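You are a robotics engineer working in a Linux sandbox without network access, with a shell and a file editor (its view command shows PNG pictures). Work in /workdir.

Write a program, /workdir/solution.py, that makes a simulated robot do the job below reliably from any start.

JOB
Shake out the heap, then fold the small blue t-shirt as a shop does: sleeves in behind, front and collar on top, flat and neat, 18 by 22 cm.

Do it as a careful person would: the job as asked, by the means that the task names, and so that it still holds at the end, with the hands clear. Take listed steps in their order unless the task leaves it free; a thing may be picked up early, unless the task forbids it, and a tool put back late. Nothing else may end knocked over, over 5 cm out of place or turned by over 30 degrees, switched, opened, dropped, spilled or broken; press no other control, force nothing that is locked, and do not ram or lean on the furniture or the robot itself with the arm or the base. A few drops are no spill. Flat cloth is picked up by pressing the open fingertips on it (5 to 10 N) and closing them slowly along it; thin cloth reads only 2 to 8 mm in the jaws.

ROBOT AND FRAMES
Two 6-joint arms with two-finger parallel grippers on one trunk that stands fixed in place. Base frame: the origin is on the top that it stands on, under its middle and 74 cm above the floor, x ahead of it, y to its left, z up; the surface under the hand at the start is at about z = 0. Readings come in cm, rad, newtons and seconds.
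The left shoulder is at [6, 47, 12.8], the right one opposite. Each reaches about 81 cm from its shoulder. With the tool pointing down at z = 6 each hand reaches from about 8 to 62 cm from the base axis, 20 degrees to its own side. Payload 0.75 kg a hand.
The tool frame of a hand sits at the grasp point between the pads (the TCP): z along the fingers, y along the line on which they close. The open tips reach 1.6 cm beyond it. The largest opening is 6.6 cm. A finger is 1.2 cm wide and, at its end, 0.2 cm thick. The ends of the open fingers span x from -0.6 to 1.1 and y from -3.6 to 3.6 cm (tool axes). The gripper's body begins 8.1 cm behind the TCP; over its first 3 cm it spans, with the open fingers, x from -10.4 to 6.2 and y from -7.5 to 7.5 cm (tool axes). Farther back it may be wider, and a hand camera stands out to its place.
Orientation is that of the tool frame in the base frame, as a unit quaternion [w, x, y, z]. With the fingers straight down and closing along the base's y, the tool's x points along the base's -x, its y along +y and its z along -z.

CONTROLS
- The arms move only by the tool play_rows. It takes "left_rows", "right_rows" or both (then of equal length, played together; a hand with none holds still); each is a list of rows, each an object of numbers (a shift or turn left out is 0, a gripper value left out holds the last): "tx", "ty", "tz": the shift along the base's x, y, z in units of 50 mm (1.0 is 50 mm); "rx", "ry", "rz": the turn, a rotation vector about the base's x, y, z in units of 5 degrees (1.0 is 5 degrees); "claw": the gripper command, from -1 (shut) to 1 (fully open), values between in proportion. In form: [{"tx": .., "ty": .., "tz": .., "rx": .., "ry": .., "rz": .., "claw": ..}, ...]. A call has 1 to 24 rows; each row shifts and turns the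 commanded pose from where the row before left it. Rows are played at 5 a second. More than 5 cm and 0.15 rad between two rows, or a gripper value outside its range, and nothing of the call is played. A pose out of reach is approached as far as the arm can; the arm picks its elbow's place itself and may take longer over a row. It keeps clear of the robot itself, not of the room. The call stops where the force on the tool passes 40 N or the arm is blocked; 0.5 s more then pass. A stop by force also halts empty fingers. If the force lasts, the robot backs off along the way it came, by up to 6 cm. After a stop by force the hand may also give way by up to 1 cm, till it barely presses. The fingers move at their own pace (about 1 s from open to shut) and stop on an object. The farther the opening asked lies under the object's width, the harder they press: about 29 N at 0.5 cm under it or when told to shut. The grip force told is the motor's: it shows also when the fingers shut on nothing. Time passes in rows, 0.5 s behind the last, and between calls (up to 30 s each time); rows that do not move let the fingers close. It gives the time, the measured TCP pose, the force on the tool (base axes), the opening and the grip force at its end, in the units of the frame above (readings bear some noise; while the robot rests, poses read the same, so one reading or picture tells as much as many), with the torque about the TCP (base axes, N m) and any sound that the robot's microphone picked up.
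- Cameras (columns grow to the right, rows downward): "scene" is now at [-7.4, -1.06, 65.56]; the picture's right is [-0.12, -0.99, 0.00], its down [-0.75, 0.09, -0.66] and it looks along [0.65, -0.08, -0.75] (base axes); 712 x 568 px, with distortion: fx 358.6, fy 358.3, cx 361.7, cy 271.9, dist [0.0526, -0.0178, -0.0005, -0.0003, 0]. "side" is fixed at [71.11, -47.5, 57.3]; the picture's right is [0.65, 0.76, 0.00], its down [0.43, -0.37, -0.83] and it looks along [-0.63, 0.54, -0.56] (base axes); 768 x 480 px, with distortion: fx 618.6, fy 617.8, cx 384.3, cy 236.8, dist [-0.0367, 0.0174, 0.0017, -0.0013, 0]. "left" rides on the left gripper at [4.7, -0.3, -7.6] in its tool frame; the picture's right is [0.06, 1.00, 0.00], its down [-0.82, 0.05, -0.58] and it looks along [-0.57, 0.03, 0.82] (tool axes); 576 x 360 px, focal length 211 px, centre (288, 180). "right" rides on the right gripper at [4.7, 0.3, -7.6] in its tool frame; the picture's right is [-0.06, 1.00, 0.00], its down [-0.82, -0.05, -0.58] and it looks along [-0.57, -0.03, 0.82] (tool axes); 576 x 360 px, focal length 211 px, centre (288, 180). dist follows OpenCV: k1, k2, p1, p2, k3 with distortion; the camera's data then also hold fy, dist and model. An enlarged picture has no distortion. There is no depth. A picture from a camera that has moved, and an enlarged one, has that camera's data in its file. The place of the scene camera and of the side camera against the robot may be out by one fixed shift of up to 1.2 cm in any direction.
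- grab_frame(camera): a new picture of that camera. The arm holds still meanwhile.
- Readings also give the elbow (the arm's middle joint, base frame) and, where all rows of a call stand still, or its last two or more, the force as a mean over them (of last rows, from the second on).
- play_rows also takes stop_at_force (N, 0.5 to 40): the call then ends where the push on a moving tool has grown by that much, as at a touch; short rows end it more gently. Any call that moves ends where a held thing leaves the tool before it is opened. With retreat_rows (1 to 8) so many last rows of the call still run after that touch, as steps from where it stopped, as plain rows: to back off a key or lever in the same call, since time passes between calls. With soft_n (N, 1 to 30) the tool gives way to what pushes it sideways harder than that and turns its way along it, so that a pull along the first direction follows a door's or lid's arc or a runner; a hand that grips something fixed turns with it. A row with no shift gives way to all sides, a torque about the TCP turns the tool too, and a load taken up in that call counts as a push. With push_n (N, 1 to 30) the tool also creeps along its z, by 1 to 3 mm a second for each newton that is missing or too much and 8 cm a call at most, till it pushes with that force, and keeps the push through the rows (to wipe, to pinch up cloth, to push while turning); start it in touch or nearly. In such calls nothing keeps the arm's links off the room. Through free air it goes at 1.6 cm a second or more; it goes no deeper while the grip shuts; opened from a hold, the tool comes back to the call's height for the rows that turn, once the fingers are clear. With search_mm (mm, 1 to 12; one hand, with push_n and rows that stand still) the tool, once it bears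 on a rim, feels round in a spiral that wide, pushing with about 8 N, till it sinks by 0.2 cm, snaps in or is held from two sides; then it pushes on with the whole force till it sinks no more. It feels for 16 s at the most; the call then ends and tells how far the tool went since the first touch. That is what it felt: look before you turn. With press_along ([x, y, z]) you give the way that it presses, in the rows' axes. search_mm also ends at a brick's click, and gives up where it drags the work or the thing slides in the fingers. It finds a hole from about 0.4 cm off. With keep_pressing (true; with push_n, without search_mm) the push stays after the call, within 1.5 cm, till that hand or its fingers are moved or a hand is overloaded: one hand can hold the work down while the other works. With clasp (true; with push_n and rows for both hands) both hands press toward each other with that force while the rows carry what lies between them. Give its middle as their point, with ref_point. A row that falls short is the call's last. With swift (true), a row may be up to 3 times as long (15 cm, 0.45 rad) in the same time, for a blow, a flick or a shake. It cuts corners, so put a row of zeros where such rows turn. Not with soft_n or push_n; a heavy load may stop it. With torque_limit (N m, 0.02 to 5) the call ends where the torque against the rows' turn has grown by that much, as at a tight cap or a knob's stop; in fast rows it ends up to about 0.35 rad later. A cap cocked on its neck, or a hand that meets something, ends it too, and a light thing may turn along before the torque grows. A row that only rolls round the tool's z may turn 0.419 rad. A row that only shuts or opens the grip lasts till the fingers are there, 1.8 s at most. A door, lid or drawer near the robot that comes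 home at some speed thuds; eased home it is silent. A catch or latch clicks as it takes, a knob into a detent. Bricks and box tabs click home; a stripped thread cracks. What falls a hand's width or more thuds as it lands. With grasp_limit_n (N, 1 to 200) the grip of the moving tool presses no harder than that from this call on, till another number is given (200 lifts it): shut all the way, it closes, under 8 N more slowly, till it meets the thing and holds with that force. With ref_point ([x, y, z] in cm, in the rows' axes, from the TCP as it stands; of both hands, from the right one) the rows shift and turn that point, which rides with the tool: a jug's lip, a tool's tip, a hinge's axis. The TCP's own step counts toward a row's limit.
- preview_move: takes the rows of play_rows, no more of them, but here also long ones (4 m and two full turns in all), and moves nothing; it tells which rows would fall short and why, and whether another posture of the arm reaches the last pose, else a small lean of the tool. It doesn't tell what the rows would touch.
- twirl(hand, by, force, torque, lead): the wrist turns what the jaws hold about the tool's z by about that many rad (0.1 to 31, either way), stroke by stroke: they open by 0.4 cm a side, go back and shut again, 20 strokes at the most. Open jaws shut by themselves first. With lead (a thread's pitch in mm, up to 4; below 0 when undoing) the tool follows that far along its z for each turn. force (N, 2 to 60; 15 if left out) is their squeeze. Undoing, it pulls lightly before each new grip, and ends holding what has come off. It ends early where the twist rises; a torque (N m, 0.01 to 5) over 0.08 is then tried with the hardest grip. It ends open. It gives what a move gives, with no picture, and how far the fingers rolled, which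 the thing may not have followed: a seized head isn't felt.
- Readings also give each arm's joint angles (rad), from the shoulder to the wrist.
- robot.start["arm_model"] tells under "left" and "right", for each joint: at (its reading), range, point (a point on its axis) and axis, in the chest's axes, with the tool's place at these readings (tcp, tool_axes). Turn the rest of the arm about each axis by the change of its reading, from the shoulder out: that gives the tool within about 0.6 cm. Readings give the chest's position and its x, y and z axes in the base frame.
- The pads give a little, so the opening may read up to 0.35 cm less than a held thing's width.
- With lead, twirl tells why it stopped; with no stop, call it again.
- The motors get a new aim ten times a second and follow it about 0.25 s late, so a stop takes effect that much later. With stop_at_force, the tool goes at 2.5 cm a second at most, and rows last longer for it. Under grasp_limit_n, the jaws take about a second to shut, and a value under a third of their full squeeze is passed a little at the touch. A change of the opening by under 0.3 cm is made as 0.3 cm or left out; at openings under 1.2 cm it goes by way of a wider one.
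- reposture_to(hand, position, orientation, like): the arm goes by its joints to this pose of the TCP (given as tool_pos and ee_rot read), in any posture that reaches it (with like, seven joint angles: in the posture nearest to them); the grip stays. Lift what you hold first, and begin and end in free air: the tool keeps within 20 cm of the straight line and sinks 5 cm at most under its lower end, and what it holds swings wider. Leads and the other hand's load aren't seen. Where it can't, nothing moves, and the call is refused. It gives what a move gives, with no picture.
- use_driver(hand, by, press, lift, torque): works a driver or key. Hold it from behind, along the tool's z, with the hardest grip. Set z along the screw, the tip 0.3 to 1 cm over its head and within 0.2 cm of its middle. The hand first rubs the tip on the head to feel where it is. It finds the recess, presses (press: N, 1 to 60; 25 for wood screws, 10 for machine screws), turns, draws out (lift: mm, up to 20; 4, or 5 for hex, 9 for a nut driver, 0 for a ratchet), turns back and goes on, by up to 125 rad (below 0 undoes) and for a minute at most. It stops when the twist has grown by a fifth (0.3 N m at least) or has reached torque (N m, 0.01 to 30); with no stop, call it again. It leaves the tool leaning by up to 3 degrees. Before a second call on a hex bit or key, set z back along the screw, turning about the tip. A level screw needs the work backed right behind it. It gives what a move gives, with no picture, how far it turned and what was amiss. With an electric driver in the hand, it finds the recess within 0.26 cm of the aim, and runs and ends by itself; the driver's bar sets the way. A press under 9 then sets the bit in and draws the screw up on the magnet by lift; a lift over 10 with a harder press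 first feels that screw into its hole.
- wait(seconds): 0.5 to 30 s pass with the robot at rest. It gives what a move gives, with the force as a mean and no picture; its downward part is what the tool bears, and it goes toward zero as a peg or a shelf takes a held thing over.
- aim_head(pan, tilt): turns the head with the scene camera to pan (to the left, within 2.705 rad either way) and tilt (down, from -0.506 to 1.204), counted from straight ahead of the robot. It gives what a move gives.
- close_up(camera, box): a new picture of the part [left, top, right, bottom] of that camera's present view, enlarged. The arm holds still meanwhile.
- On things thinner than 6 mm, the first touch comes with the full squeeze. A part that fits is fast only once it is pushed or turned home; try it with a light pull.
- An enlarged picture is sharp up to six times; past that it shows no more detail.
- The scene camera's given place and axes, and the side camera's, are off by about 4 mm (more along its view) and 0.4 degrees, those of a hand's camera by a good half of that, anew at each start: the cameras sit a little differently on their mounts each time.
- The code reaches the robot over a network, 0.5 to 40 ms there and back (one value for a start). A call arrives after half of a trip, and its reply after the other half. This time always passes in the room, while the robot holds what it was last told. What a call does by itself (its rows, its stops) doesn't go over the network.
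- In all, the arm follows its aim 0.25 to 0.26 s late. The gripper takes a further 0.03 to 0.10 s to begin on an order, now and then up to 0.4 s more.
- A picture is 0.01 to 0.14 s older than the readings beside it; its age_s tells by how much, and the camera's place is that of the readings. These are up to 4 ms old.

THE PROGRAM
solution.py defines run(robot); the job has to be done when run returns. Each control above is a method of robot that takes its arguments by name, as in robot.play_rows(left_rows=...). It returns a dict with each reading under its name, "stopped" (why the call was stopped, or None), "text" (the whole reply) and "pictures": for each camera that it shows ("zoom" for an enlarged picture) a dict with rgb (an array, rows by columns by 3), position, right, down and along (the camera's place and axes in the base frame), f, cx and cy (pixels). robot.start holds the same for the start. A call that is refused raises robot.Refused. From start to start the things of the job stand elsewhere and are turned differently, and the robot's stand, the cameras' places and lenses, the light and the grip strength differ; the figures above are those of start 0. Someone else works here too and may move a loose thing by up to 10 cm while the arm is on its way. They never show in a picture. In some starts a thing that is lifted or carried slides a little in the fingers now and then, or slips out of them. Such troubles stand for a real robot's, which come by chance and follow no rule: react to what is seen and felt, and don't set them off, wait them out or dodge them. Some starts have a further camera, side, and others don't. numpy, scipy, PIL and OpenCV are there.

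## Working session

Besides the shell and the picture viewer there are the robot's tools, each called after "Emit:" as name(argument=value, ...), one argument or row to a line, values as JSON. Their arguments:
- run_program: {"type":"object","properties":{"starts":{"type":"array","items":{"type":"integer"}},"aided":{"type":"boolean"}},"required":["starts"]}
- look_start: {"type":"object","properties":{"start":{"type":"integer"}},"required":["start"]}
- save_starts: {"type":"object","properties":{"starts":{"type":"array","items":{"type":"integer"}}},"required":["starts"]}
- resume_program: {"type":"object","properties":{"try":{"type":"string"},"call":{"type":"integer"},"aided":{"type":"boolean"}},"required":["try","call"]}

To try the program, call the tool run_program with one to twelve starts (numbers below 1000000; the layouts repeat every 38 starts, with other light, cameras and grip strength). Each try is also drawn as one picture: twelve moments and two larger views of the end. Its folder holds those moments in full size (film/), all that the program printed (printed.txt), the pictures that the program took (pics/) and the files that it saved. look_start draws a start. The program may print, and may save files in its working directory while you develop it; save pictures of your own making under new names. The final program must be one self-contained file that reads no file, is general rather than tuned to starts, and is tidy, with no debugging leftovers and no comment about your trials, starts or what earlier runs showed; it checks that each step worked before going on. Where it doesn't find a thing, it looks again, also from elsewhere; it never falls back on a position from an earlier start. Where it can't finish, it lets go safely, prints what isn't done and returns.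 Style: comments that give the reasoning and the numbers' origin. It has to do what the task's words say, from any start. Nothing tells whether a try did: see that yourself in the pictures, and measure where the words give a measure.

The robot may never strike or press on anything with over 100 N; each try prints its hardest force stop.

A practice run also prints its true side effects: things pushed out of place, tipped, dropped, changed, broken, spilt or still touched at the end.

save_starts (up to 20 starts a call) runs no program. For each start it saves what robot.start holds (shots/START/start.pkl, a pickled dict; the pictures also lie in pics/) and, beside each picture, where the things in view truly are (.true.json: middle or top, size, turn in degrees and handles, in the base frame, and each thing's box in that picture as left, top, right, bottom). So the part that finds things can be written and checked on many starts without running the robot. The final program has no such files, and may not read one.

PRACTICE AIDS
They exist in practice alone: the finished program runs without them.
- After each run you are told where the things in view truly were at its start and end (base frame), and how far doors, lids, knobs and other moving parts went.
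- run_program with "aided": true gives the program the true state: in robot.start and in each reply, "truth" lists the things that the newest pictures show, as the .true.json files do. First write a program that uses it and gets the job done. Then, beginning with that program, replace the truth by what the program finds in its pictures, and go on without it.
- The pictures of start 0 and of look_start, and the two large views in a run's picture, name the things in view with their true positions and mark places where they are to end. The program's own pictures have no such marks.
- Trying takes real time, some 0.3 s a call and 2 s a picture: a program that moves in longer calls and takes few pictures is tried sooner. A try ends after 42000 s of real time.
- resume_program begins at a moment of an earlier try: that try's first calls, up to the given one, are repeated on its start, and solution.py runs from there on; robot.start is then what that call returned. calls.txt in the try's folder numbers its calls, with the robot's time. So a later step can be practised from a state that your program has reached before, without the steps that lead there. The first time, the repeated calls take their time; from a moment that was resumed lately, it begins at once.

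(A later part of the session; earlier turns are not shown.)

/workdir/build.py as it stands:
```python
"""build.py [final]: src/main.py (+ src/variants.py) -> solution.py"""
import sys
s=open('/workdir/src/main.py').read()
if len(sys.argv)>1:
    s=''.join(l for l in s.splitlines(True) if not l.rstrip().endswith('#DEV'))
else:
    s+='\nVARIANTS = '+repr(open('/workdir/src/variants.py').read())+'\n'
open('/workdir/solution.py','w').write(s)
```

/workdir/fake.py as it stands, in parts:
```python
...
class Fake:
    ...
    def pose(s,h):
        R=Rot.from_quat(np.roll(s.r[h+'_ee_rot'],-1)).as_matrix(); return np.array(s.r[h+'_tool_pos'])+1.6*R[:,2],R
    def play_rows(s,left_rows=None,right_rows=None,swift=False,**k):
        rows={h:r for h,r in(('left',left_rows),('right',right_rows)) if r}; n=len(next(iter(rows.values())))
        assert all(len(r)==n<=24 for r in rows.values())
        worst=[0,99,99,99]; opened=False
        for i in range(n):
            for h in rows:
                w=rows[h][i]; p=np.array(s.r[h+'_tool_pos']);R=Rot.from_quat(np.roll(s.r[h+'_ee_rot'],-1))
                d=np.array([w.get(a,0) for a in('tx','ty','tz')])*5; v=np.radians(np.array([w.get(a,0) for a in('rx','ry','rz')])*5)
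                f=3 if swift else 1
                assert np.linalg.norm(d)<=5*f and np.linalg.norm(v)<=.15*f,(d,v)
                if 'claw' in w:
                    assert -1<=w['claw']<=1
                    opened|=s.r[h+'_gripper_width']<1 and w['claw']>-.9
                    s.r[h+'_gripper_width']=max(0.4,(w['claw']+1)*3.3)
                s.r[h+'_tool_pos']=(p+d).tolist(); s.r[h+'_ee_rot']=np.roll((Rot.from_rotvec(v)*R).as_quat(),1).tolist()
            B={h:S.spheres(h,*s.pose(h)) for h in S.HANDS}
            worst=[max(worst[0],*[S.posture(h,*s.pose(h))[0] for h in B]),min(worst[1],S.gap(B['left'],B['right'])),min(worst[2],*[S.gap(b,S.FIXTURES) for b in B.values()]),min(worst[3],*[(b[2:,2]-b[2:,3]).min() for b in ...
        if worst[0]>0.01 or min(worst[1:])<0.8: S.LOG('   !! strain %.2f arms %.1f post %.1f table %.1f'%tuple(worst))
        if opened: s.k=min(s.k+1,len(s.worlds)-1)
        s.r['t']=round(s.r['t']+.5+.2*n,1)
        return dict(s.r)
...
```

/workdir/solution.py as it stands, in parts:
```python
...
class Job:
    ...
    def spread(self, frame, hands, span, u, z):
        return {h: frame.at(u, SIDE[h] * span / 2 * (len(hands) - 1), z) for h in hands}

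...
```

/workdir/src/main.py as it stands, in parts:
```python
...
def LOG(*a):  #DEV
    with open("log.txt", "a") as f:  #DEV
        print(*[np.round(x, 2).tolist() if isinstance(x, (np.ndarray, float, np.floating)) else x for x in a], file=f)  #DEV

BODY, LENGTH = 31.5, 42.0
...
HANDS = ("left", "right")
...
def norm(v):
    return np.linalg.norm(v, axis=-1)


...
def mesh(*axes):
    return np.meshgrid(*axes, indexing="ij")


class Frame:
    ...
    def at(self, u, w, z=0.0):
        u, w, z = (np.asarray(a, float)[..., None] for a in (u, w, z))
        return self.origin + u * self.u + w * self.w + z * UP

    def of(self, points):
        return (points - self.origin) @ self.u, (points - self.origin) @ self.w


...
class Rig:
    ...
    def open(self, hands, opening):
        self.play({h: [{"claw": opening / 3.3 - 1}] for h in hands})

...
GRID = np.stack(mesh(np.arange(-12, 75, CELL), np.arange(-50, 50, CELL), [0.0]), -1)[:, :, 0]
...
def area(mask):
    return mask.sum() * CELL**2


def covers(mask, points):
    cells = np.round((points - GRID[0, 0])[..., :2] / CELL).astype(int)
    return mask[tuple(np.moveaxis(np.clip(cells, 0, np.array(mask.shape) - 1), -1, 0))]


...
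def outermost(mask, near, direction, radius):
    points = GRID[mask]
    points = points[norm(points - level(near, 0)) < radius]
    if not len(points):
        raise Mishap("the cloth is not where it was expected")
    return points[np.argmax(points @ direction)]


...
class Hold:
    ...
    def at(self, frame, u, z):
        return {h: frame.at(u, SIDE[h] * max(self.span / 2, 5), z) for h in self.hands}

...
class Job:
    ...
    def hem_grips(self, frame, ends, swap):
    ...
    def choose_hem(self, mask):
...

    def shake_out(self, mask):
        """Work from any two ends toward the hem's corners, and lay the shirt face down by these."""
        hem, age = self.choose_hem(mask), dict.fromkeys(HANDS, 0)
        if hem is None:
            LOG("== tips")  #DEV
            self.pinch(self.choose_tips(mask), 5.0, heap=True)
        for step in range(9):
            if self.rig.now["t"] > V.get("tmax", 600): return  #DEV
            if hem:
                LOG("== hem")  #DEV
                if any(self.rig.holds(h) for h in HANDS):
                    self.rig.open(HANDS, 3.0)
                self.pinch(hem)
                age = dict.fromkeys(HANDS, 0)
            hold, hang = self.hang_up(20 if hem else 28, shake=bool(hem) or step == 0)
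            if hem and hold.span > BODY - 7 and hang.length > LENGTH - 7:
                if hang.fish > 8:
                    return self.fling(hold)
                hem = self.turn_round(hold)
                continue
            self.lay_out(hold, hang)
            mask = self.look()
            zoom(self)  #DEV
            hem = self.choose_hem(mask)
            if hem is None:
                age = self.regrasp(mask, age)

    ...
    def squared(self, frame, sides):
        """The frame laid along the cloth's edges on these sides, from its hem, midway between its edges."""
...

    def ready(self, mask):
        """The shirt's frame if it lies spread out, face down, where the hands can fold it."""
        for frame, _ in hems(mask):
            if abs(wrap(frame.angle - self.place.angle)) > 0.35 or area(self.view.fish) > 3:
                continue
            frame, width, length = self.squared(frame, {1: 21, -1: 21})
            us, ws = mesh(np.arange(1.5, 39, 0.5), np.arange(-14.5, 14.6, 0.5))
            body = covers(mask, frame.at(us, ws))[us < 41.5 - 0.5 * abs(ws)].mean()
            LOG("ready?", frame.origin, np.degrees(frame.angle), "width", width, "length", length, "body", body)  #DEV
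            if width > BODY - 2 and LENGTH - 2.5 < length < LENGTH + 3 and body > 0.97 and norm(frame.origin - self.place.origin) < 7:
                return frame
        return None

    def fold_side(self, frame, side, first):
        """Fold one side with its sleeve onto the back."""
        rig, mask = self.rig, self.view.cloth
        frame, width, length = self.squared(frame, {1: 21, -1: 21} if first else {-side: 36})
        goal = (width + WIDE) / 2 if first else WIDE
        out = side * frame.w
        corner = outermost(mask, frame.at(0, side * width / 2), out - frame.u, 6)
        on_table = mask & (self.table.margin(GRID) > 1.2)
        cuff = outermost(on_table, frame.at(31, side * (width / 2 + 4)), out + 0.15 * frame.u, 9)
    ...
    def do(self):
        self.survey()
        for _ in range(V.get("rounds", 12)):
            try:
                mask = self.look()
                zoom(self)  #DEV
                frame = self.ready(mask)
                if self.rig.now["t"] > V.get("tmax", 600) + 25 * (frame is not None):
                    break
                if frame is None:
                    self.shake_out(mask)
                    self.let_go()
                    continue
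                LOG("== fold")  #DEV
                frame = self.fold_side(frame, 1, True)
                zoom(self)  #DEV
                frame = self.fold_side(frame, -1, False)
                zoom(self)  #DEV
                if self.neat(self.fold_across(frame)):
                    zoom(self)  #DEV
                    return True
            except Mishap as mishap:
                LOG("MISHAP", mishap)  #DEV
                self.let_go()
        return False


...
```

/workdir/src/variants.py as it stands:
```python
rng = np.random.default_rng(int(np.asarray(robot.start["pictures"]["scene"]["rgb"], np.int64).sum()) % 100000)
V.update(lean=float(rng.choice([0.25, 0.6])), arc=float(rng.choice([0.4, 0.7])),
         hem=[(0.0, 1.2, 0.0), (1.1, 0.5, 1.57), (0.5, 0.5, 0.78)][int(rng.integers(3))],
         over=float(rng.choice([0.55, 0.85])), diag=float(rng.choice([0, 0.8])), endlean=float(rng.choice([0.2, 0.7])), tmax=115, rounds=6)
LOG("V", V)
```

```bash
cd /workdir && python3 - <<'E'
s=open('fake.py').read()
s=s.replace("        if opened: s.k=min(s.k+1,len(s.worlds)-1)\n","        if any(s.r[h+'_gripper_width']<1 for h in rows) and n>6: s.carried=True\n        if s.carried and (opened or s.high and s.pose('left')[0][2]<25): s.k=min(s.k+1,len(s.worlds)-1); s.carried=s.high=False\n        s.high=s.pose('left')[0][2]>35\n")
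s=s.replace("s.k=0;","s.k=0; s.carried=s.high=False;")
open('fake.py','w').write(s)
E
python3 build.py; P=runs/009_start100/pics; Q=runs/007_start26/pics; ls $P | grep scene.png | tr '\n' ' '; time python3 fake.py runs/009_start86/pics/004_scene.png runs/009_start86/pics/030_scene.png $P/068_scene.png $P/097_scene.png $Q/034_scene.png $Q/048_scene.png $Q/062_scene.png $Q/076_scene.png -- $Q/030_scene.png; cut -c1-200 /tmp/log.txt | grep -v ' pic '
```

```text
000_scene.png 003_scene.png 004_scene.png 007_scene.png 022_scene.png 030_scene.png 036_scene.png 039_scene.png 051_scene.png 053_scene.png 055_scene.png 057_scene.png 063_scene.png 068_scene.png 071_scene.png 084_scene.png 086_scene.png 088_scene.png 092_scene.png 097_scene.png 100_scene.png 111_scene.png 113_scene.png V {'lean': 0.25, 'arc': 0.7, 'hem': (0.5, 0.5, 0.78), 'over': 0.85, 'diag': 0.8, 'endlean': 0.7, 'tmax': 115, 'rounds': 6}
  to [27.0, 35.0, 19.0] [27.0, -35.0, 19.0]
  [1] t=2.3 rows=9 stop=None L [27.0, 35.0, 19.0] F[0.2, 0.4, 0.0] w6.6 g0.2 R [27.0, -35.0, 19.0] F[0.1, -0.1, 0.5] w6.6 g0.0
table [(np.float64(0.0), 85.0), (np.float64(45.0), np.float64(45.5)), (np.float64(-46.0), np.float64(65.9))] place [10.75, -4.44, 0.0] 3.0 7.59
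look area 299.84 fish 0.0
== tips
pinch {'left': [25.2, -13.5], 'right': [45.0, -12.8]} cost 0.39
  turns {'left': [-10.0, -22.0, -24.0], 'right': [0.0, -0.0, 11.0]}
  to [25.18, -13.51, 8.0] [45.04, -12.79, 8.0]
  [6] t=5.8 rows=10 stop=None L [25.2, -13.5, 8.0] F[0.2, 0.4, 0.0] w5.0 g0.2 R [45.0, -12.8, 8.0] F[0.1, -0.1, 0.5] w5.0 g0.0
tip right [45.04, -12.79, 0.0] -> [47.2, -12.0, 0.0] 0.18
  to [25.18, -13.51, 0.7] [45.24, -12.42, 0.7]
  [10] t=7.5 rows=6 stop=None L [25.2, -13.5, 0.7] F[0.2, 0.4, 0.0] w5.0 g0.2 R [45.2, -12.4, 0.7] F[0.1, -0.1, 0.5] w5.0 g0.0
  [13] t=9.0 rows=5 stop=None L [25.2, -13.5, 0.7] F[0.2, 0.4, 0.0] w0.4 g0.2 R [45.2, -12.4, 0.7] F[0.1, -0.1, 0.5] w0.4 g0.0
  to [38.18, 7.06, 47.0] [39.23, -13.01, 47.0]
  [14] t=12.7 rows=16 stop=None L [38.2, 7.1, 47.0] F[0.2, 0.4, 0.0] w0.4 g0.2 R [39.2, -13.0, 47.0] F[0.1, -0.1, 0.5] w0.4 g0.0
hang span 20.1 sag 2.6 length 44.8 aside -8.3 fish 33.56
  to [12.22, 5.7, 10.08] [13.27, -14.37, 10.08]
  [17] t=16.8 rows=13 stop=None L [12.2, 5.7, 10.1] F[0.2, 0.4, 0.0] w0.4 g0.2 R [13.3, -14.4, 10.1] F[0.1, -0.1, 0.5] w0.4 g0.0
look area 455.36 fish 0.0
regrasp [(64.7, 'left', [45.0, 4.0]), (62.2, 'right', [45.0, 4.0]), (60.9, 'left', [45.0, -2.0]), (60.9, 'right', [45.0, -2.0]), (55.6, 'right', [42.0, -7.0])]
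  [20] t=17.5 rows=1 stop=None L [12.2, 5.7, 10.1] F[0.2, 0.4, 0.0] w3.0 g0.2
pinch {'left': [45.1, 3.9]} cost 0.19
  turns {'left': [2.0, -4.0, 24.0]}
  to [45.08, 3.93, 4.0]
  [21] t=21.6 rows=18 stop=None L [45.1, 3.9, 4.0] F[0.2, 0.4, 0.0] w4.4 g0.2
realign left [45.08, 3.93, 0.0] [-0.4, 0.6, 0.0] 0.94
  to [44.68, 4.53, 0.7]
  [24] t=22.7 rows=3 stop=None L [44.7, 4.5, 0.7] F[0.2, 0.4, 0.0] w4.4 g0.2
  [26] t=24.2 rows=5 stop=None L [44.7, 4.5, 0.7] F[0.2, 0.4, 0.0] w0.4 g0.2
  to [37.72, 15.92, 47.0] [39.7, -21.87, 47.0]
  [27] t=26.7 rows=10 stop=None L [37.7, 15.9, 47.0] F[0.2, 0.4, 0.0] w0.4 g0.2 R [39.7, -21.9, 47.0] F[0.1, -0.1, 0.5] w0.4 g0.0
hang span 37.84 sag 2.6 length 44.8 aside -8.3 fish 33.56
  to [11.75, 14.55, 10.08] [13.73, -23.23, 10.08]
  [30] t=30.8 rows=13 stop=None L [11.8, 14.6, 10.1] F[0.2, 0.4, 0.0] w0.4 g0.2 R [13.7, -23.2, 10.1] F[0.1, -0.1, 0.5] w0.4 g0.0
look area 767.72 fish 0.0
regrasp [(63.2, 'right', [42.0, -11.0]), (56.2, 'left', [42.0, -11.0]), (54.3, 'left', [36.0, 8.0]), (52.3, 'right', [36.0, -14.0]), (48.1, 'left', [28.0, 14.0])]
  [33] t=31.5 rows=1 stop=None R [13.7, -23.2, 10.1] F[0.1, -0.1, 0.5] w3.0 g0.0
pinch {'right': [42.2, -11.4]} cost 0.16
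  turns {'right': [0.0, -0.0, -21.0]}
  to [42.23, -11.4, 4.0]
  [34] t=34.2 rows=11 stop=None R [42.2, -11.4, 4.0] F[0.1, -0.1, 0.5] w4.4 g0.0
realign right [42.23, -11.4, 0.0] [-0.2, 0.2, 0.0] 0.94
  to [42.03, -11.2, 0.7]
  [37] t=35.3 rows=3 stop=None R [42.0, -11.2, 0.7] F[0.1, -0.1, 0.5] w4.4 g0.0
  [39] t=36.8 rows=5 stop=None R [42.0, -11.2, 0.7] F[0.1, -0.1, 0.5] w0.4 g0.0
  to [37.64, 17.41, 47.0] [39.78, -23.37, 47.0]
  [40] t=39.1 rows=9 stop=None L [37.6, 17.4, 47.0] F[0.2, 0.4, 0.0] w0.4 g0.2 R [39.8, -23.4, 47.0] F[0.1, -0.1, 0.5] w0.4 g0.0
hang span 40.84 sag 2.6 length 44.8 aside -8.3 fish 33.56
  to [11.68, 16.05, 10.08] [13.81, -24.73, 10.08]
  [43] t=43.2 rows=13 stop=None L [11.7, 16.1, 10.1] F[0.2, 0.4, 0.0] w0.4 g0.2 R [13.8, -24.7, 10.1] F[0.1, -0.1, 0.5] w0.4 g0.0
look area 1026.4 fish 0.0
== hem
  [46] t=43.9 rows=1 stop=None L [11.7, 16.1, 10.1] F[0.2, 0.4, 0.0] w3.0 g0.2 R [13.8, -24.7, 10.1] F[0.1, -0.1, 0.5] w3.0 g0.0
pinch {'right': [46.1, -18.0], 'left': [43.0, 11.5]} cost 0.02
  turns {'right': [0.0, -0.0, 51.0], 'left': [0.0, -0.0, -39.0]}
  to [46.05, -17.96, 4.0] [42.96, 11.45, 4.0]
  [47] t=46.8 rows=12 stop=None R [46.1, -18.0, 4.0] F[0.1, -0.1, 0.5] w4.4 g0.0 L [43.0, 11.5, 4.0] F[0.2, 0.4, 0.0] w4.4 g0.2
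realign right [46.05, -17.96, 0.0] [-0.2, 0.2, 0.0] 0.94
realign left [42.96, 11.45, 0.0] [-0.2, 0.4, 0.0] 0.94
  to [45.85, -17.76, 0.7] [42.76, 11.85, 0.7]
  [51] t=47.9 rows=3 stop=None R [45.9, -17.8, 0.7] F[0.1, -0.1, 0.5] w4.4 g0.0 L [42.8, 11.9, 0.7] F[0.2, 0.4, 0.0] w4.4 g0.2
  [54] t=49.4 rows=5 stop=None R [45.9, -17.8, 0.7] F[0.1, -0.1, 0.5] w0.4 g0.0 L [42.8, 11.9, 0.7] F[0.2, 0.4, 0.0] w0.4 g0.2
  to [29.94, 11.47, 47.0] [31.5, -18.26, 47.0]
  [55] t=52.5 rows=13 stop=None L [29.9, 11.5, 47.0] F[0.2, 0.4, 0.0] w0.4 g0.2 R [31.5, -18.3, 47.0] F[0.1, -0.1, 0.5] w0.4 g0.0
hang span 29.77 sag -1.0 length 34.2 aside -5.9 fish 22.88
  to [11.97, 10.52, 2.0] [13.52, -19.2, 2.0]
  [58] t=57.0 rows=15 stop=None L [12.0, 10.5, 2.0] F[0.2, 0.4, 0.0] w0.4 g0.2 R [13.5, -19.2, 2.0] F[0.1, -0.1, 0.5] w0.4 g0.0
look area 1228.52 fish 0.0
regrasp [(72.1, 'left', [52.0, 2.0]), (71.5, 'left', [46.0, 18.0]), (70.2, 'right', [52.0, 2.0]), (68.4, 'right', [46.0, -21.0]), (-inf, 'right', [46.0, 18.0])]
  [61] t=57.7 rows=1 stop=None L [12.0, 10.5, 2.0] F[0.2, 0.4, 0.0] w3.0 g0.2
pinch {'left': [52.1, 1.9]} cost 0.35
  turns {'left': [-2.0, -24.0, -4.0]}
  to [52.13, 1.89, 4.0]
  [62] t=60.8 rows=13 stop=None L [52.1, 1.9, 4.0] F[0.2, 0.4, 0.0] w4.4 g0.2
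realign left [52.13, 1.89, 0.0] [0.0, 0.0, 0.0] 0.94
  to [52.13, 1.89, 0.7]
  [65] t=61.9 rows=3 stop=None L [52.1, 1.9, 0.7] F[0.2, 0.4, 0.0] w4.4 g0.2
  [67] t=63.4 rows=5 stop=None L [52.1, 1.9, 0.7] F[0.2, 0.4, 0.0] w0.4 g0.2
  to [37.56, 19.0, 47.0] [39.86, -24.95, 47.0]
  [68] t=65.9 rows=10 stop=None L [37.6, 19.0, 47.0] F[0.2, 0.4, 0.0] w0.4 g0.2 R [39.9, -25.0, 47.0] F[0.1, -0.1, 0.5] w0.4 g0.0
hang span 44.01 sag 2.6 length 44.8 aside -8.3 fish 33.56
  to [11.59, 17.64, 10.08] [13.9, -26.31, 10.08]
  [71] t=70.0 rows=13 stop=None L [11.6, 17.6, 10.1] F[0.2, 0.4, 0.0] w0.4 g0.2 R [13.9, -26.3, 10.1] F[0.1, -0.1, 0.5] w0.4 g0.0
look area 859.84 fish 0.0
regrasp [(78.2, 'left', [53.0, 1.0]), (76.9, 'right', [53.0, 1.0]), (69.7, 'right', [46.0, -18.0]), (-inf, 'left', [46.0, -18.0])]
  [74] t=70.7 rows=1 stop=None L [11.6, 17.6, 10.1] F[0.2, 0.4, 0.0] w3.0 g0.2
pinch {'left': [52.6, 0.9]} cost 0.56
  turns {'left': [-3.0, -28.0, -7.0]}
  to [52.64, 0.93, 4.0]
  [75] t=73.8 rows=13 stop=None L [52.6, 0.9, 4.0] F[0.2, 0.4, 0.0] w4.4 g0.2
realign left [52.64, 0.93, 0.0] [-0.2, 0.6, 0.0] 0.94
  to [52.44, 1.53, 0.7]
  [78] t=74.9 rows=3 stop=None L [52.4, 1.5, 0.7] F[0.2, 0.4, 0.0] w4.4 g0.2
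  [80] t=76.4 rows=5 stop=None L [52.4, 1.5, 0.7] F[0.2, 0.4, 0.0] w0.4 g0.2
  to [37.44, 21.22, 47.0] [39.98, -27.18, 47.0]
  [81] t=78.9 rows=10 stop=None L [37.4, 21.2, 47.0] F[0.2, 0.4, 0.0] w0.4 g0.2 R [40.0, -27.2, 47.0] F[0.1, -0.1, 0.5] w0.4 g0.0
hang span 48.46 sag 2.6 length 44.8 aside -8.3 fish 33.56
  to [11.48, 19.86, 10.08] [14.01, -28.54, 10.08]
  [84] t=83.0 rows=13 stop=None L [11.5, 19.9, 10.1] F[0.2, 0.4, 0.0] w0.4 g0.2 R [14.0, -28.5, 10.1] F[0.1, -0.1, 0.5] w0.4 g0.0
look area 581.8 fish 0.0
regrasp [(105.1, 'right', [51.0, 1.0]), (103.1, 'right', [48.0, -11.0]), (76.6, 'left', [51.0, 1.0]), (65.0, 'left', [48.0, -11.0])]
  [87] t=83.7 rows=1 stop=None R [14.0, -28.5, 10.1] F[0.1, -0.1, 0.5] w3.0 g0.0
pinch {'right': [50.9, 0.7]} cost 0.22
  turns {'right': [13.0, -15.0, 41.0]}
  to [50.87, 0.65, 4.0]
  [88] t=87.6 rows=17 stop=None R [50.9, 0.7, 4.0] F[0.1, -0.1, 0.5] w4.4 g0.0
realign right [50.87, 0.65, 0.0] [-0.2, 0.4, 0.0] 0.94
  to [50.67, 1.05, 0.7]
  [91] t=88.7 rows=3 stop=None R [50.7, 1.1, 0.7] F[0.1, -0.1, 0.5] w4.4 g0.0
  [93] t=90.2 rows=5 stop=None R [50.7, 1.1, 0.7] F[0.1, -0.1, 0.5] w0.4 g0.0
  to [37.55, 19.23, 47.0] [39.87, -25.19, 47.0]
  [94] t=92.7 rows=10 stop=None L [37.5, 19.2, 47.0] F[0.2, 0.4, 0.0] w0.4 g0.2 R [39.9, -25.2, 47.0] F[0.1, -0.1, 0.5] w0.4 g0.0
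hang span 44.47 sag 2.6 length 44.8 aside -8.3 fish 33.56
  to [11.58, 17.87, 10.08] [13.91, -26.55, 10.08]
  [97] t=96.8 rows=13 stop=None L [11.6, 17.9, 10.1] F[0.2, 0.4, 0.0] w0.4 g0.2 R [13.9, -26.5, 10.1] F[0.1, -0.1, 0.5] w0.4 g0.0
look area 361.84 fish 0.0
regrasp [(39.9, 'left', [26.0, 6.0]), (39.3, 'right', [28.0, -5.0]), (37.2, 'left', [28.0, -5.0]), (35.5, 'left', [22.0, 7.0]), (29.4, 'right', [26.0, 6.0])]
  [100] t=97.5 rows=1 stop=None L [11.6, 17.9, 10.1] F[0.2, 0.4, 0.0] w3.0 g0.2
pinch {'left': [25.5, 5.9]} cost 0.09
  turns {'left': [0.0, -0.0, -120.0]}
  to [25.54, 5.93, 4.0]
  [101] t=100.4 rows=12 stop=None L [25.5, 5.9, 4.0] F[0.2, 0.4, 0.0] w4.4 g0.2
realign left [25.54, 5.93, 0.0] [-0.4, 0.4, 0.0] 0.94
  to [25.14, 6.33, 0.7]
  [104] t=101.5 rows=3 stop=None L [25.1, 6.3, 0.7] F[0.2, 0.4, 0.0] w4.4 g0.2
  [106] t=103.0 rows=5 stop=None L [25.1, 6.3, 0.7] F[0.2, 0.4, 0.0] w0.4 g0.2
  to [37.77, 14.99, 47.0] [39.65, -20.95, 47.0]
  [107] t=105.3 rows=9 stop=None L [37.8, 15.0, 47.0] F[0.2, 0.4, 0.0] w0.4 g0.2 R [39.7, -20.9, 47.0] F[0.1, -0.1, 0.5] w0.4 g0.0
hang span 35.99 sag 2.6 length 44.8 aside -8.3 fish 33.56
  to [11.8, 13.63, 10.08] [13.69, -22.31, 10.08]
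  [110] t=109.4 rows=13 stop=None L [11.8, 13.6, 10.1] F[0.2, 0.4, 0.0] w0.4 g0.2 R [13.7, -22.3, 10.1] F[0.1, -0.1, 0.5] w0.4 g0.0
look area 344.4 fish 0.0
regrasp [(37.6, 'left', [26.0, 6.0]), (37.3, 'right', [28.0, -5.0]), (35.3, 'left', [28.0, -5.0]), (33.1, 'left', [22.0, 7.0]), (28.0, 'right', [26.0, 6.0])]
  [113] t=110.1 rows=1 stop=None L [11.8, 13.6, 10.1] F[0.2, 0.4, 0.0] w3.0 g0.2
pinch {'left': [25.5, 5.9]} cost 0.09
  turns {'left': [0.0, -0.0, -120.0]}
  to [25.54, 5.93, 4.0]
  [114] t=112.4 rows=9 stop=None L [25.5, 5.9, 4.0] F[0.2, 0.4, 0.0] w4.4 g0.2
realign left [25.54, 5.93, 0.0] [-0.4, 0.4, 0.0] 0.94
  to [25.14, 6.33, 0.7]
  [117] t=113.5 rows=3 stop=None L [25.1, 6.3, 0.7] F[0.2, 0.4, 0.0] w4.4 g0.2
  [119] t=115.0 rows=5 stop=None L [25.1, 6.3, 0.7] F[0.2, 0.4, 0.0] w0.4 g0.2
  to [37.87, 13.12, 47.0] [39.55, -19.08, 47.0]
  [120] t=117.3 rows=9 stop=None L [37.9, 13.1, 47.0] F[0.2, 0.4, 0.0] w0.4 g0.2 R [39.6, -19.1, 47.0] F[0.1, -0.1, 0.5] w0.4 g0.0
hang span 32.24 sag 2.6 length 44.8 aside -8.3 fish 33.56
  to [11.9, 11.76, 10.08] [13.59, -20.44, 10.08]
  [123] t=121.4 rows=13 stop=None L [11.9, 11.8, 10.1] F[0.2, 0.4, 0.0] w0.4 g0.2 R [13.6, -20.4, 10.1] F[0.1, -0.1, 0.5] w0.4 g0.0
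look area 318.64 fish 0.0
regrasp [(66.4, 'right', [28.0, -5.0]), (57.6, 'right', [26.0, 6.0]), (36.6, 'left', [26.0, 6.0]), (34.6, 'left', [28.0, -5.0])]
  [126] t=122.1 rows=1 stop=None R [13.6, -20.4, 10.1] F[0.1, -0.1, 0.5] w3.0 g0.0
pinch {'right': [28.4, -4.5]} cost 0.09
  turns {'right': [0.0, -0.0, 118.0]}
  to [28.39, -4.51, 4.0]
  [127] t=125.2 rows=13 stop=None R [28.4, -4.5, 4.0] F[0.1, -0.1, 0.5] w4.4 g0.0
realign right [28.39, -4.51, 0.0] [-0.4, 0.2, 0.0] 0.94
  to [27.99, -4.31, 0.7]
  [130] t=126.3 rows=3 stop=None R [28.0, -4.3, 0.7] F[0.1, -0.1, 0.5] w4.4 g0.0
  [132] t=127.8 rows=5 stop=None R [28.0, -4.3, 0.7] F[0.1, -0.1, 0.5] w0.4 g0.0
  [133] t=128.5 rows=1 stop=None L [11.9, 11.8, 10.1] F[0.2, 0.4, 0.0] w3.0 g0.2 R [28.0, -4.3, 0.7] F[0.1, -0.1, 0.5] w3.0 g0.0
  to [27.0, 35.0, 19.0] [27.0, -35.0, 19.0]
  [134] t=131.2 rows=11 stop=None L [27.0, 35.0, 19.0] F[0.2, 0.4, 0.0] w3.0 g0.2 R [27.0, -35.0, 19.0] F[0.1, -0.1, 0.5] w3.0 g0.0
look area 361.84 fish 0.0
real	0m8.653s
user	0m8.063s
sys	0m0.725s
```

```bash
cd /workdir && P=runs/009_start100/pics; Q=runs/007_start26/pics; python3 fake.py $P/097_scene.png runs/009_start86/pics/108_scene.png $Q/048_scene.png $Q/062_scene.png $Q/076_scene.png -- $P/111_scene.png; cut -c1-200 /tmp/log.txt | grep -v '^  [\[t]' | head -40;  echo; python3 fake.py $P/097_scene.png runs/009_start94/pics/107_scene.png $P/113_scene.png -- runs/009_start93/pics/080_scene.png $P/111_scene.png 2>&1 | tail -1; ls runs/009_start93/pics | grep scene.png | tr '\n' ' '
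```

```text
V {'lean': 0.25, 'arc': 0.7, 'hem': (0.5, 0.5, 0.78), 'over': 0.85, 'diag': 0.8, 'endlean': 0.7, 'tmax': 115, 'rounds': 6}
table [(np.float64(0.0), 85.0), (np.float64(44.5), np.float64(45.6)), (np.float64(-45.5), np.float64(70.3))] place [10.75, -4.44, 0.0] 3.0 7.6
look area 1043.48 fish 0.0
== hem
pinch {'right': [46.1, -18.0], 'left': [43.0, 11.5]} cost 0.02
realign right [46.05, -17.96, 0.0] [-0.2, 0.2, 0.0] 0.94
realign left [42.96, 11.45, 0.0] [-0.2, 0.4, 0.0] 0.94
hang span 29.77 sag -1.6 length 47.4 aside -5.7 fish 39.24
look area 1391.32 fish 0.0
== tips
pinch {'left': [40.0, 20.0], 'right': [43.9, -23.9]} cost 0.22
tip left [40.01, 20.01, 0.0] -> [40.0, 22.4, 0.0] 0.17
tip right [43.89, -23.87, 0.0] -> [44.4, -25.6, 0.0] 0.17
hang span 44.35 sag 1.6 length 48.4 aside -2.1 fish 57.52
look area 859.84 fish 0.0
regrasp [(78.3, 'left', [53.0, 1.0]), (76.9, 'right', [53.0, 1.0]), (69.8, 'right', [46.0, -18.0]), (-inf, 'left', [46.0, -18.0])]
pinch {'left': [52.6, 0.9]} cost 0.56
realign left [52.64, 0.93, 0.0] [-0.2, 0.6, 0.0] 0.94
hang span 49.38 sag 1.6 length 48.4 aside -2.1 fish 57.52
look area 581.8 fish 0.0
regrasp [(76.7, 'left', [51.0, 1.0]), (75.2, 'right', [51.0, 1.0]), (73.3, 'right', [48.0, -11.0]), (65.1, 'left', [48.0, -11.0])]
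pinch {'left': [50.9, 0.7]} cost 0.48
realign left [50.87, 0.65, 0.0] [-0.2, 0.4, 0.0] 0.94
hang span 49.13 sag 1.6 length 48.4 aside -2.1 fish 57.52
look area 361.84 fish 0.0
regrasp [(70.5, 'right', [28.0, -5.0]), (60.3, 'right', [26.0, 6.0]), (53.7, 'right', [22.0, 7.0]), (41.2, 'left', [26.0, 6.0]), (38.3, 'left', [28.0, -5.0])]
pinch {'right': [28.4, -4.5]} cost 0.09
realign right [28.39, -4.51, 0.0] [-0.4, 0.2, 0.0] 0.94
hang span 32.28 sag 1.6 length 48.4 aside -2.1 fish 57.52
look area 360.32 fish 0.0
regrasp [(36.6, 'left', [26.0, 6.0]), (36.4, 'right', [28.0, -5.0]), (34.6, 'left', [28.0, -5.0]), (32.0, 'left', [22.0, 7.0]), (27.6, 'right', [26.0, 6.0])]
pinch {'left': [25.5, 5.9]} cost 0.09
realign left [25.54, 5.93, 0.0] [-0.4, 0.4, 0.0] 0.94
hang span 31.93 sag 1.6 length 48.4 aside -2.1 fish 57.52
look area 296.52 fish 0.0
regrasp [(37.9, 'left', [24.0, 7.0]), (36.4, 'right', [28.0, -5.0]), (34.5, 'left', [28.0, -5.0]), (26.5, 'right', [24.0, 7.0])]
pinch {'left': [23.8, 6.8]} cost 0.0
realign left [23.8, 6.82, 0.0] [-0.8, 0.6, 0.0] 0.6
hang span 32.01 sag 1.6 length 48.4 aside -2.1 fish 57.52
look area 356.84 fish 0.0

FileNotFoundError: [Errno 2] No such file or directory: 'runs/009_start93/pics/080_scene.json'
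000_scene.png 003_scene.png 004_scene.png 007_scene.png 020_scene.png 025_scene.png 030_scene.png 033_scene.png 044_scene.png 046_scene.png 048_scene.png 050_scene.png 059_scene.png 065_scene.png 068_scene.png 081_scene.png 085_scene.png 090_scene.png 093_scene.png 104_scene.png 112_scene.png 114_scene.png 125_scene.png 128_scene.png 
```

```bash
cd /workdir && python3 - <<'E'
s=open('src/main.py').read()
def rep(a,b):
    global s
    assert s.count(a)==1,(a,s.count(a))
    s=s.replace(a,b)
def between(a,b,new):
    global s
    i=s.index(a); j=s.index(b,i); s=s[:i]+new+s[j:]
between("    def ready(self, mask):","    def fold_side(",'''    def spread(self, mask):
        """(the frame of a shirt whose lower body lies flat at its place, or None; whether all of it is fit to fold)."""
        try:
            frame, width, length = self.squared(self.place, {1: 21, -1: 21})
        except Mishap:
            return None, False
        us, ws = mesh(np.arange(2, 39, 0.5), np.arange(-14, 14.1, 0.5))
        body = covers(mask, frame.at(us, ws))
        low, high = body[us < 20].mean(), body[(us > 20) & (us < 40.5 - 0.5 * abs(ws))].mean()
        sleeves = [(side * frame.of(GRID[mask])[1]).max() for side in (1, -1)]
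        LOG("spread?", frame.origin, np.degrees(frame.angle), "width", width, "length", length, "low", low, "high", high, "sleeves", np.array(sleeves))  #DEV
        if not (BODY - 3.5 < width < BODY + 2 and low > 0.97 and length > 33):
            return None, False
        there = abs(frame.angle - self.place.angle) < 0.25 and norm(frame.origin - self.place.origin) < 6
        return frame, there and high > 0.95 and length > LENGTH - 3.5 and area(self.view.fish) < 3

''')
rep('''    def shake_out(self, mask):
''','''    def shake_out(self, mask, frame):
''')
rep('''        hem, age = self.choose_hem(mask), dict.fromkeys(HANDS, 0)
        if hem is None:
            LOG("== tips")''','''        hem, age = self.choose_hem(mask), dict.fromkeys(HANDS, 0)
        if hem is None and frame:
            ends = [outermost(mask, frame.at(0, side * BODY / 2), side * frame.w - frame.u, 6) for side in (1, -1)]
            hem = self.hem_grips(frame, ends, swap=False)
        if hem is None:
            LOG("== tips")''')
rep("frame = self.ready(mask)","frame, ready = self.spread(mask)")
rep("25 * (frame is not None):","25 * ready:")
rep("""                if frame is None:
                    self.shake_out(mask)""","""                if not ready:
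                    self.shake_out(mask, frame)""")
open('src/main.py','w').write(s)
E
python3 build.py; P=runs/009_start100/pics; Q=runs/007_start26/pics; python3 fake.py $P/097_scene.png runs/007_start10/pics/035_scene.png $Q/048_scene.png $Q/062_scene.png $Q/076_scene.png -- $P/111_scene.png; cut -c1-200 /tmp/log.txt | grep -v '^  [\[t]' | head -40;  echo; python3 fake.py $P/097_scene.png runs/009_start94/pics/107_scene.png $P/113_scene.png -- runs/009_start93/pics/081_scene.png $P/111_scene.png; cut -c1-200 /tmp/log.txt | grep -v '^  [\[t]' | head -18
```

```text
V {'lean': 0.25, 'arc': 0.7, 'hem': (0.5, 0.5, 0.78), 'over': 0.85, 'diag': 0.8, 'endlean': 0.7, 'tmax': 115, 'rounds': 6}
table [(np.float64(0.0), 85.0), (np.float64(44.5), np.float64(45.6)), (np.float64(-45.5), np.float64(70.3))] place [10.75, -4.44, 0.0] 3.0 7.6
look area 1043.48 fish 0.0
spread? [14.76, -6.2, 0.0] 6.68 width 31.91 length 30.57 low 1.0 high 0.61 sleeves [25.29, 24.7]
== hem
pinch {'right': [46.1, -18.0], 'left': [43.0, 11.5]} cost 0.02
realign right [46.05, -17.96, 0.0] [-0.2, 0.2, 0.0] 0.94
realign left [42.96, 11.45, 0.0] [-0.2, 0.4, 0.0] 0.94
hang span 29.77 sag -1.6 length 47.4 aside -5.7 fish 39.24
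look area 1319.6 fish 0.0
spread? [8.79, -1.61, 0.0] -1.19 width 31.16 length 42.13 low 1.0 high 1.0 sleeves [23.49, 19.8]
== fold
pinch {'right': [11.1, 12.7], 'left': [41.0, 19.8]} cost 0.35
realign right [11.08, 12.67, 0.0] [-0.6, 0.4, 0.0] 0.94
realign left [40.97, 19.81, 0.0] [-0.4, 0.6, 0.0] 0.94
fold [13.2, 0.29] other [-16.1, 0.03] goal 24.58 spare 5.08 12.78
fold [15.57, 0.01] other [-16.12, 0.04] goal 24.58 spare 7.06 6.03
fold [15.84, -0.02] other [-16.11, 0.04] goal 24.58 spare 7.29 5.36
look area 859.84 fish 0.0
side done: width 20.03 goal 24.58 length 44.05 lines [10.06, -0.0] [-9.82, -0.02]
pinch {'left': [11.4, -14.4], 'right': [45.7, -18.2]} cost 0.4
realign left [11.35, -14.4, 0.0] [-0.4, 0.2, 0.0] 0.94
realign right [45.69, -18.18, 0.0] [-0.2, 0.0, 0.0] 0.94
fold [-7.62, -0.11] other [10.17, -0.01] goal 18.0 spare -0.01 3.56
fold [-7.62, -0.11] other [10.17, -0.01] goal 18.0 spare -0.01 3.56
fold [-7.62, -0.11] other [10.17, -0.01] goal 18.0 spare -0.01 3.56
look area 859.84 fish 0.0
side done: width 20.01 goal 18.0 length 43.95 lines [9.9, 0.01] [-9.91, -0.01]
pinch {'left': [52.0, 0.8], 'right': [45.0, -18.0]} cost 0.18
realign left [52.0, 0.84, 0.0] [-0.2, 0.4, 0.0] 0.94
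realign right [45.01, -17.97, 0.0] [-0.2, 0.0, 0.0] 0.94
look area 581.8 fish 0.0
RESULT 14.57 42.03 fill 0.92 fish 0.0

V {'lean': 0.25, 'arc': 0.7, 'hem': (0.5, 0.5, 0.78), 'over': 0.85, 'diag': 0.8, 'endlean': 0.7, 'tmax': 115, 'rounds': 6}
table [(np.float64(0.0), 85.0), (np.float64(44.5), np.float64(45.6)), (np.float64(-45.5), np.float64(70.3))] place [10.75, -4.44, 0.0] 3.0 7.6
look area 1043.48 fish 0.0
spread? [14.76, -6.2, 0.0] 6.68 width 31.91 length 30.57 low 1.0 high 0.61 sleeves [25.29, 24.7]
== hem
pinch {'right': [46.1, -18.0], 'left': [43.0, 11.5]} cost 0.02
realign right [46.05, -17.96, 0.0] [-0.2, 0.2, 0.0] 0.94
realign left [42.96, 11.45, 0.0] [-0.2, 0.4, 0.0] 0.94
hang span 29.77 sag 1.0 length 48.4 aside 2.64 fish 0.0
TURN
look area 928.92 fish 21.32
== hem
pinch {'right': [40.9, 8.1], 'left': [10.9, 7.9]} cost 0.86
realign right [40.9, 8.1, 0.0] [-0.4, 0.8, 0.0] 0.94
realign left [10.9, 7.9, 0.0] [-0.8, 0.6, 0.0] 0.94
hang span 30.4 sag -1.6 length 47.4 aside -5.7 fish 39.24
look area 1360.36 fish 0.0
spread? [12.14, -5.05, 0.0] 2.98 width 31.64 length 41.77 low 1.0 high 1.0 sleeves [22.25, 23.99]
```

Emit:
run_program(
  starts=[114,115,119,120,121,122,123,125,127,128,129,141],
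  aided=true,
)

```text
start 114: the program ran to its end; ended at 170 s after 135 calls; force stops 0; side effects: none; picture: runs/010_start114/film.png
truly, at the start (base frame, cm): small blue t-shirt middle [42.3, -7.6, 2.8], its own corners (two of the hem, then the upper outer ends) [[48.2, -4.8, 0.2], [40.4, -0.1, 0.2], [36.3, 0.0, 0.1], [51.0, -11.0, 0.1]], the middle of its top edge [33.4, -12.6, 0.2], 20% lying open
truly, at the end (base frame, cm): small blue t-shirt middle [13.0, -6.1, 1.7], its own corners (two of the hem, then the upper outer ends) [[6.8, -19.0, 1.0], [8.3, -0.9, 0.6], [9.4, -8.9, 1.7], [8.6, -4.7, 0.8]], the middle of its top edge [13.5, -5.4, 2.7], 27% lying open

start 115: the program ran to its end; ended at 135 s after 112 calls; force stops 0; side effects: none; picture: runs/010_start115/film.png
truly, at the start (base frame, cm): small blue t-shirt middle [25.9, -1.4, 2.8], its own corners (two of the hem, then the upper outer ends) [[32.1, 0.6, 0.2], [24.9, 6.3, 0.2], [20.8, 6.8, 0.1], [34.1, -5.8, 0.1]], the middle of its top edge [16.5, -5.3, 0.2], 20% lying open
truly, at the end (base frame, cm): small blue t-shirt middle [18.2, 5.9, 1.5], its own corners (two of the hem, then the upper outer ends) [[9.7, 2.5, 2.0], [16.5, 19.2, 2.4], [15.0, 5.9, 1.0], [20.7, 8.1, 0.4]], the middle of its top edge [17.9, 4.9, 3.4], 25% lying open

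start 119: the program ran to its end; ended at 173 s after 142 calls; force stops 1, the hardest at 52 N; side effects: none; picture: runs/010_start119/film.png
truly, at the start (base frame, cm): small blue t-shirt middle [26.6, 1.6, 2.8], its own corners (two of the hem, then the upper outer ends) [[32.2, 4.9, 0.2], [23.9, 8.8, 0.2], [19.8, 8.5, 0.1], [35.6, -0.9, 0.1]], the middle of its top edge [18.3, -4.3, 0.2], 20% lying open
truly, at the end (base frame, cm): small blue t-shirt middle [18.1, -3.7, 1.3], its own corners (two of the hem, then the upper outer ends) [[8.0, -14.2, 1.0], [8.1, 4.0, 1.9], [15.8, -6.5, 1.0], [15.3, 0.4, 0.5]], the middle of its top edge [7.6, -2.9, 1.3], 29% lying open

start 120: the program ran to its end; ended at 122 s after 100 calls; force stops 0; side effects: none; picture: runs/010_start120/film.png
truly, at the start (base frame, cm): small blue t-shirt middle [28.4, -23.8, 2.8], its own corners (two of the hem, then the upper outer ends) [[33.7, -27.7, 0.2], [34.0, -18.5, 0.2], [32.1, -14.9, 0.1], [29.7, -33.1, 0.1]], the middle of its top edge [19.7, -18.5, 0.2], 20% lying open
truly, at the end (base frame, cm): small blue t-shirt middle [14.4, -5.7, 0.9], its own corners (two of the hem, then the upper outer ends) [[28.0, -26.5, 1.3], [36.9, 3.2, 0.3], [20.5, 16.2, 1.1], [0.8, -26.4, 1.1]], the middle of its top edge [11.4, -4.2, 0.6], 69% lying open

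start 121: the program ran to its end; ended at 123 s after 96 calls; force stops 0; side effects: none; picture: runs/010_start121/film.png
truly, at the start (base frame, cm): small blue t-shirt middle [18.8, 14.6, 2.8], its own corners (two of the hem, then the upper outer ends) [[12.3, 14.9, 0.2], [17.0, 7.1, 0.2], [20.6, 5.1, 0.1], [12.7, 21.7, 0.1]], the middle of its top edge [29.0, 14.8, 0.2], 20% lying open
truly, at the end (base frame, cm): small blue t-shirt middle [20.3, 0.1, 0.6], its own corners (two of the hem, then the upper outer ends) [[39.8, -16.8, 0.2], [41.6, 14.9, 1.3], [13.1, 24.6, 1.5], [10.5, -23.1, 2.2]], the middle of its top edge [18.9, 0.2, 0.6], 72% lying open

start 122: the program ran to its end; ended at 122 s after 96 calls; force stops 0; side effects: none; picture: runs/010_start122/film.png
truly, at the start (base frame, cm): small blue t-shirt middle [21.2, 16.2, 2.8], its own corners (two of the hem, then the upper outer ends) [[14.9, 17.9, 0.2], [17.9, 9.2, 0.2], [20.9, 6.5, 0.1], [16.7, 24.4, 0.1]], the middle of its top edge [31.2, 14.3, 0.2], 21% lying open
truly, at the end (base frame, cm): small blue t-shirt middle [22.7, -2.3, 0.8], its own corners (two of the hem, then the upper outer ends) [[29.3, 1.7, 1.5], [10.6, 19.9, 1.8], [41.5, 10.3, 0.7], [15.0, -25.7, 0.7]], the middle of its top edge [33.9, -13.7, 0.3], 63% lying open
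truly, parts that move: green gift box front wall turns from 90 (shut) to 0 (open) degrees: 0 at the start, 0 to 0 on the way, 0 at the end; green gift box right front ear turns from 90 (shut) to 0 (open) degrees: -0 at the start, -0 to -0 on the way, -0 at the end

start 123: the program ran to its end; ended at 150 s after 117 calls; force stops 0; side effects: none; picture: runs/010_start123/film.png
truly, at the start (base frame, cm): small blue t-shirt middle [20.5, -20.3, 2.8], its own corners (two of the hem, then the upper outer ends) [[24.6, -25.4, 0.2], [27.3, -16.6, 0.2], [26.5, -12.7, 0.1], [19.3, -29.5, 0.1]], the middle of its top edge [13.6, -12.8, 0.2], 21% lying open
truly, at the end (base frame, cm): small blue t-shirt middle [26.8, 2.1, 0.5], its own corners (two of the hem, then the upper outer ends) [[6.3, -13.2, 0.2], [4.2, 17.2, 1.4], [35.1, 22.9, 0.1], [37.1, -12.9, 0.1]], the middle of its top edge [46.6, 2.2, 0.3], 93% lying open

start 125: the program ran to its end; ended at 126 s after 107 calls; force stops 0; side effects: none; picture: runs/010_start125/film.png
truly, at the start (base frame, cm): small blue t-shirt middle [29.9, -5.3, 2.8], its own corners (two of the hem, then the upper outer ends) [[35.9, -2.7, 0.2], [28.2, 2.3, 0.2], [24.1, 2.4, 0.1], [38.6, -8.9, 0.1]], the middle of its top edge [20.9, -10.1, 0.2], 21% lying open
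truly, at the end (base frame, cm): small blue t-shirt middle [14.0, -2.7, 1.5], its own corners (two of the hem, then the upper outer ends) [[7.0, -10.9, 0.4], [6.4, 8.0, 0.2], [10.8, -5.7, 1.9], [9.4, -1.5, 0.9]], the middle of its top edge [12.9, -1.2, 2.9], 26% lying open

start 127: the program ran to its end; ended at 128 s after 103 calls; force stops 0; side effects: none; picture: runs/010_start127/film.png
truly, at the start (base frame, cm): small blue t-shirt middle [33.9, 2.8, 2.8], its own corners (two of the hem, then the upper outer ends) [[39.2, 6.7, 0.2], [30.5, 9.8, 0.2], [26.5, 9.0, 0.1], [43.1, 1.2, 0.1]], the middle of its top edge [26.2, -3.9, 0.2], 21% lying open
truly, at the end (base frame, cm): small blue t-shirt middle [15.4, -4.0, 1.1], its own corners (two of the hem, then the upper outer ends) [[34.6, -15.6, 0.2], [12.0, -23.4, 1.4], [24.1, 5.9, 0.6], [17.7, -12.8, 1.3]], the middle of its top edge [12.3, 11.9, 0.6], 42% lying open

start 128: the program ran to its end; ended at 180 s after 161 calls; force stops 0; side effects: child tee is still touched; picture: runs/010_start128/film.png
truly, at the start (base frame, cm): small blue t-shirt middle [28.4, 8.2, 2.8], its own corners (two of the hem, then the upper outer ends) [[34.2, 11.2, 0.2], [26.2, 15.6, 0.2], [22.1, 15.6, 0.1], [37.2, 5.2, 0.1]], the middle of its top edge [19.7, 2.9, 0.2], 20% lying open
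truly, at the end (base frame, cm): small blue t-shirt middle [16.0, -1.0, 1.4], its own corners (two of the hem, then the upper outer ends) [[9.8, -9.9, 2.6], [11.3, 9.9, 1.4], [14.5, -3.1, 1.4], [14.4, -10.4, 1.6]], the middle of its top edge [5.6, 2.1, 0.5], 29% lying open

start 129: the program ran to its end; ended at 184 s after 156 calls; force stops 0; side effects: none; picture: runs/010_start129/film.png
truly, at the start (base frame, cm): small blue t-shirt middle [29.7, 4.3, 2.8], its own corners (two of the hem, then the upper outer ends) [[36.2, 5.2, 0.2], [30.1, 12.1, 0.2], [26.3, 13.4, 0.1], [37.0, -1.5, 0.1]], the middle of its top edge [19.7, 2.2, 0.2], 21% lying open
truly, at the end (base frame, cm): small blue t-shirt middle [17.4, -3.2, 1.5], its own corners (two of the hem, then the upper outer ends) [[8.5, -13.9, 1.9], [9.6, 8.6, 2.0], [17.3, -6.4, 3.0], [17.9, -11.5, 2.0]], the middle of its top edge [7.9, -3.4, 3.2], 29% lying open

start 141: the program ran to its end; ended at 132 s after 114 calls; force stops 0; side effects: none; picture: runs/010_start141/film.png
truly, at the start (base frame, cm): small blue t-shirt middle [18.4, -12.8, 2.8], its own corners (two of the hem, then the upper outer ends) [[19.9, -19.2, 0.2], [26.1, -12.4, 0.2], [27.0, -8.4, 0.1], [13.3, -20.7, 0.1]], the middle of its top edge [15.3, -3.1, 0.2], 21% lying open
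truly, at the end (base frame, cm): small blue t-shirt middle [14.6, 5.2, 1.9], its own corners (two of the hem, then the upper outer ends) [[10.8, -5.9, 1.1], [9.7, 13.2, 1.2], [11.4, 3.6, 2.6], [8.5, 8.7, 1.6]], the middle of its top edge [14.4, 6.7, 3.3], 23% lying open
```

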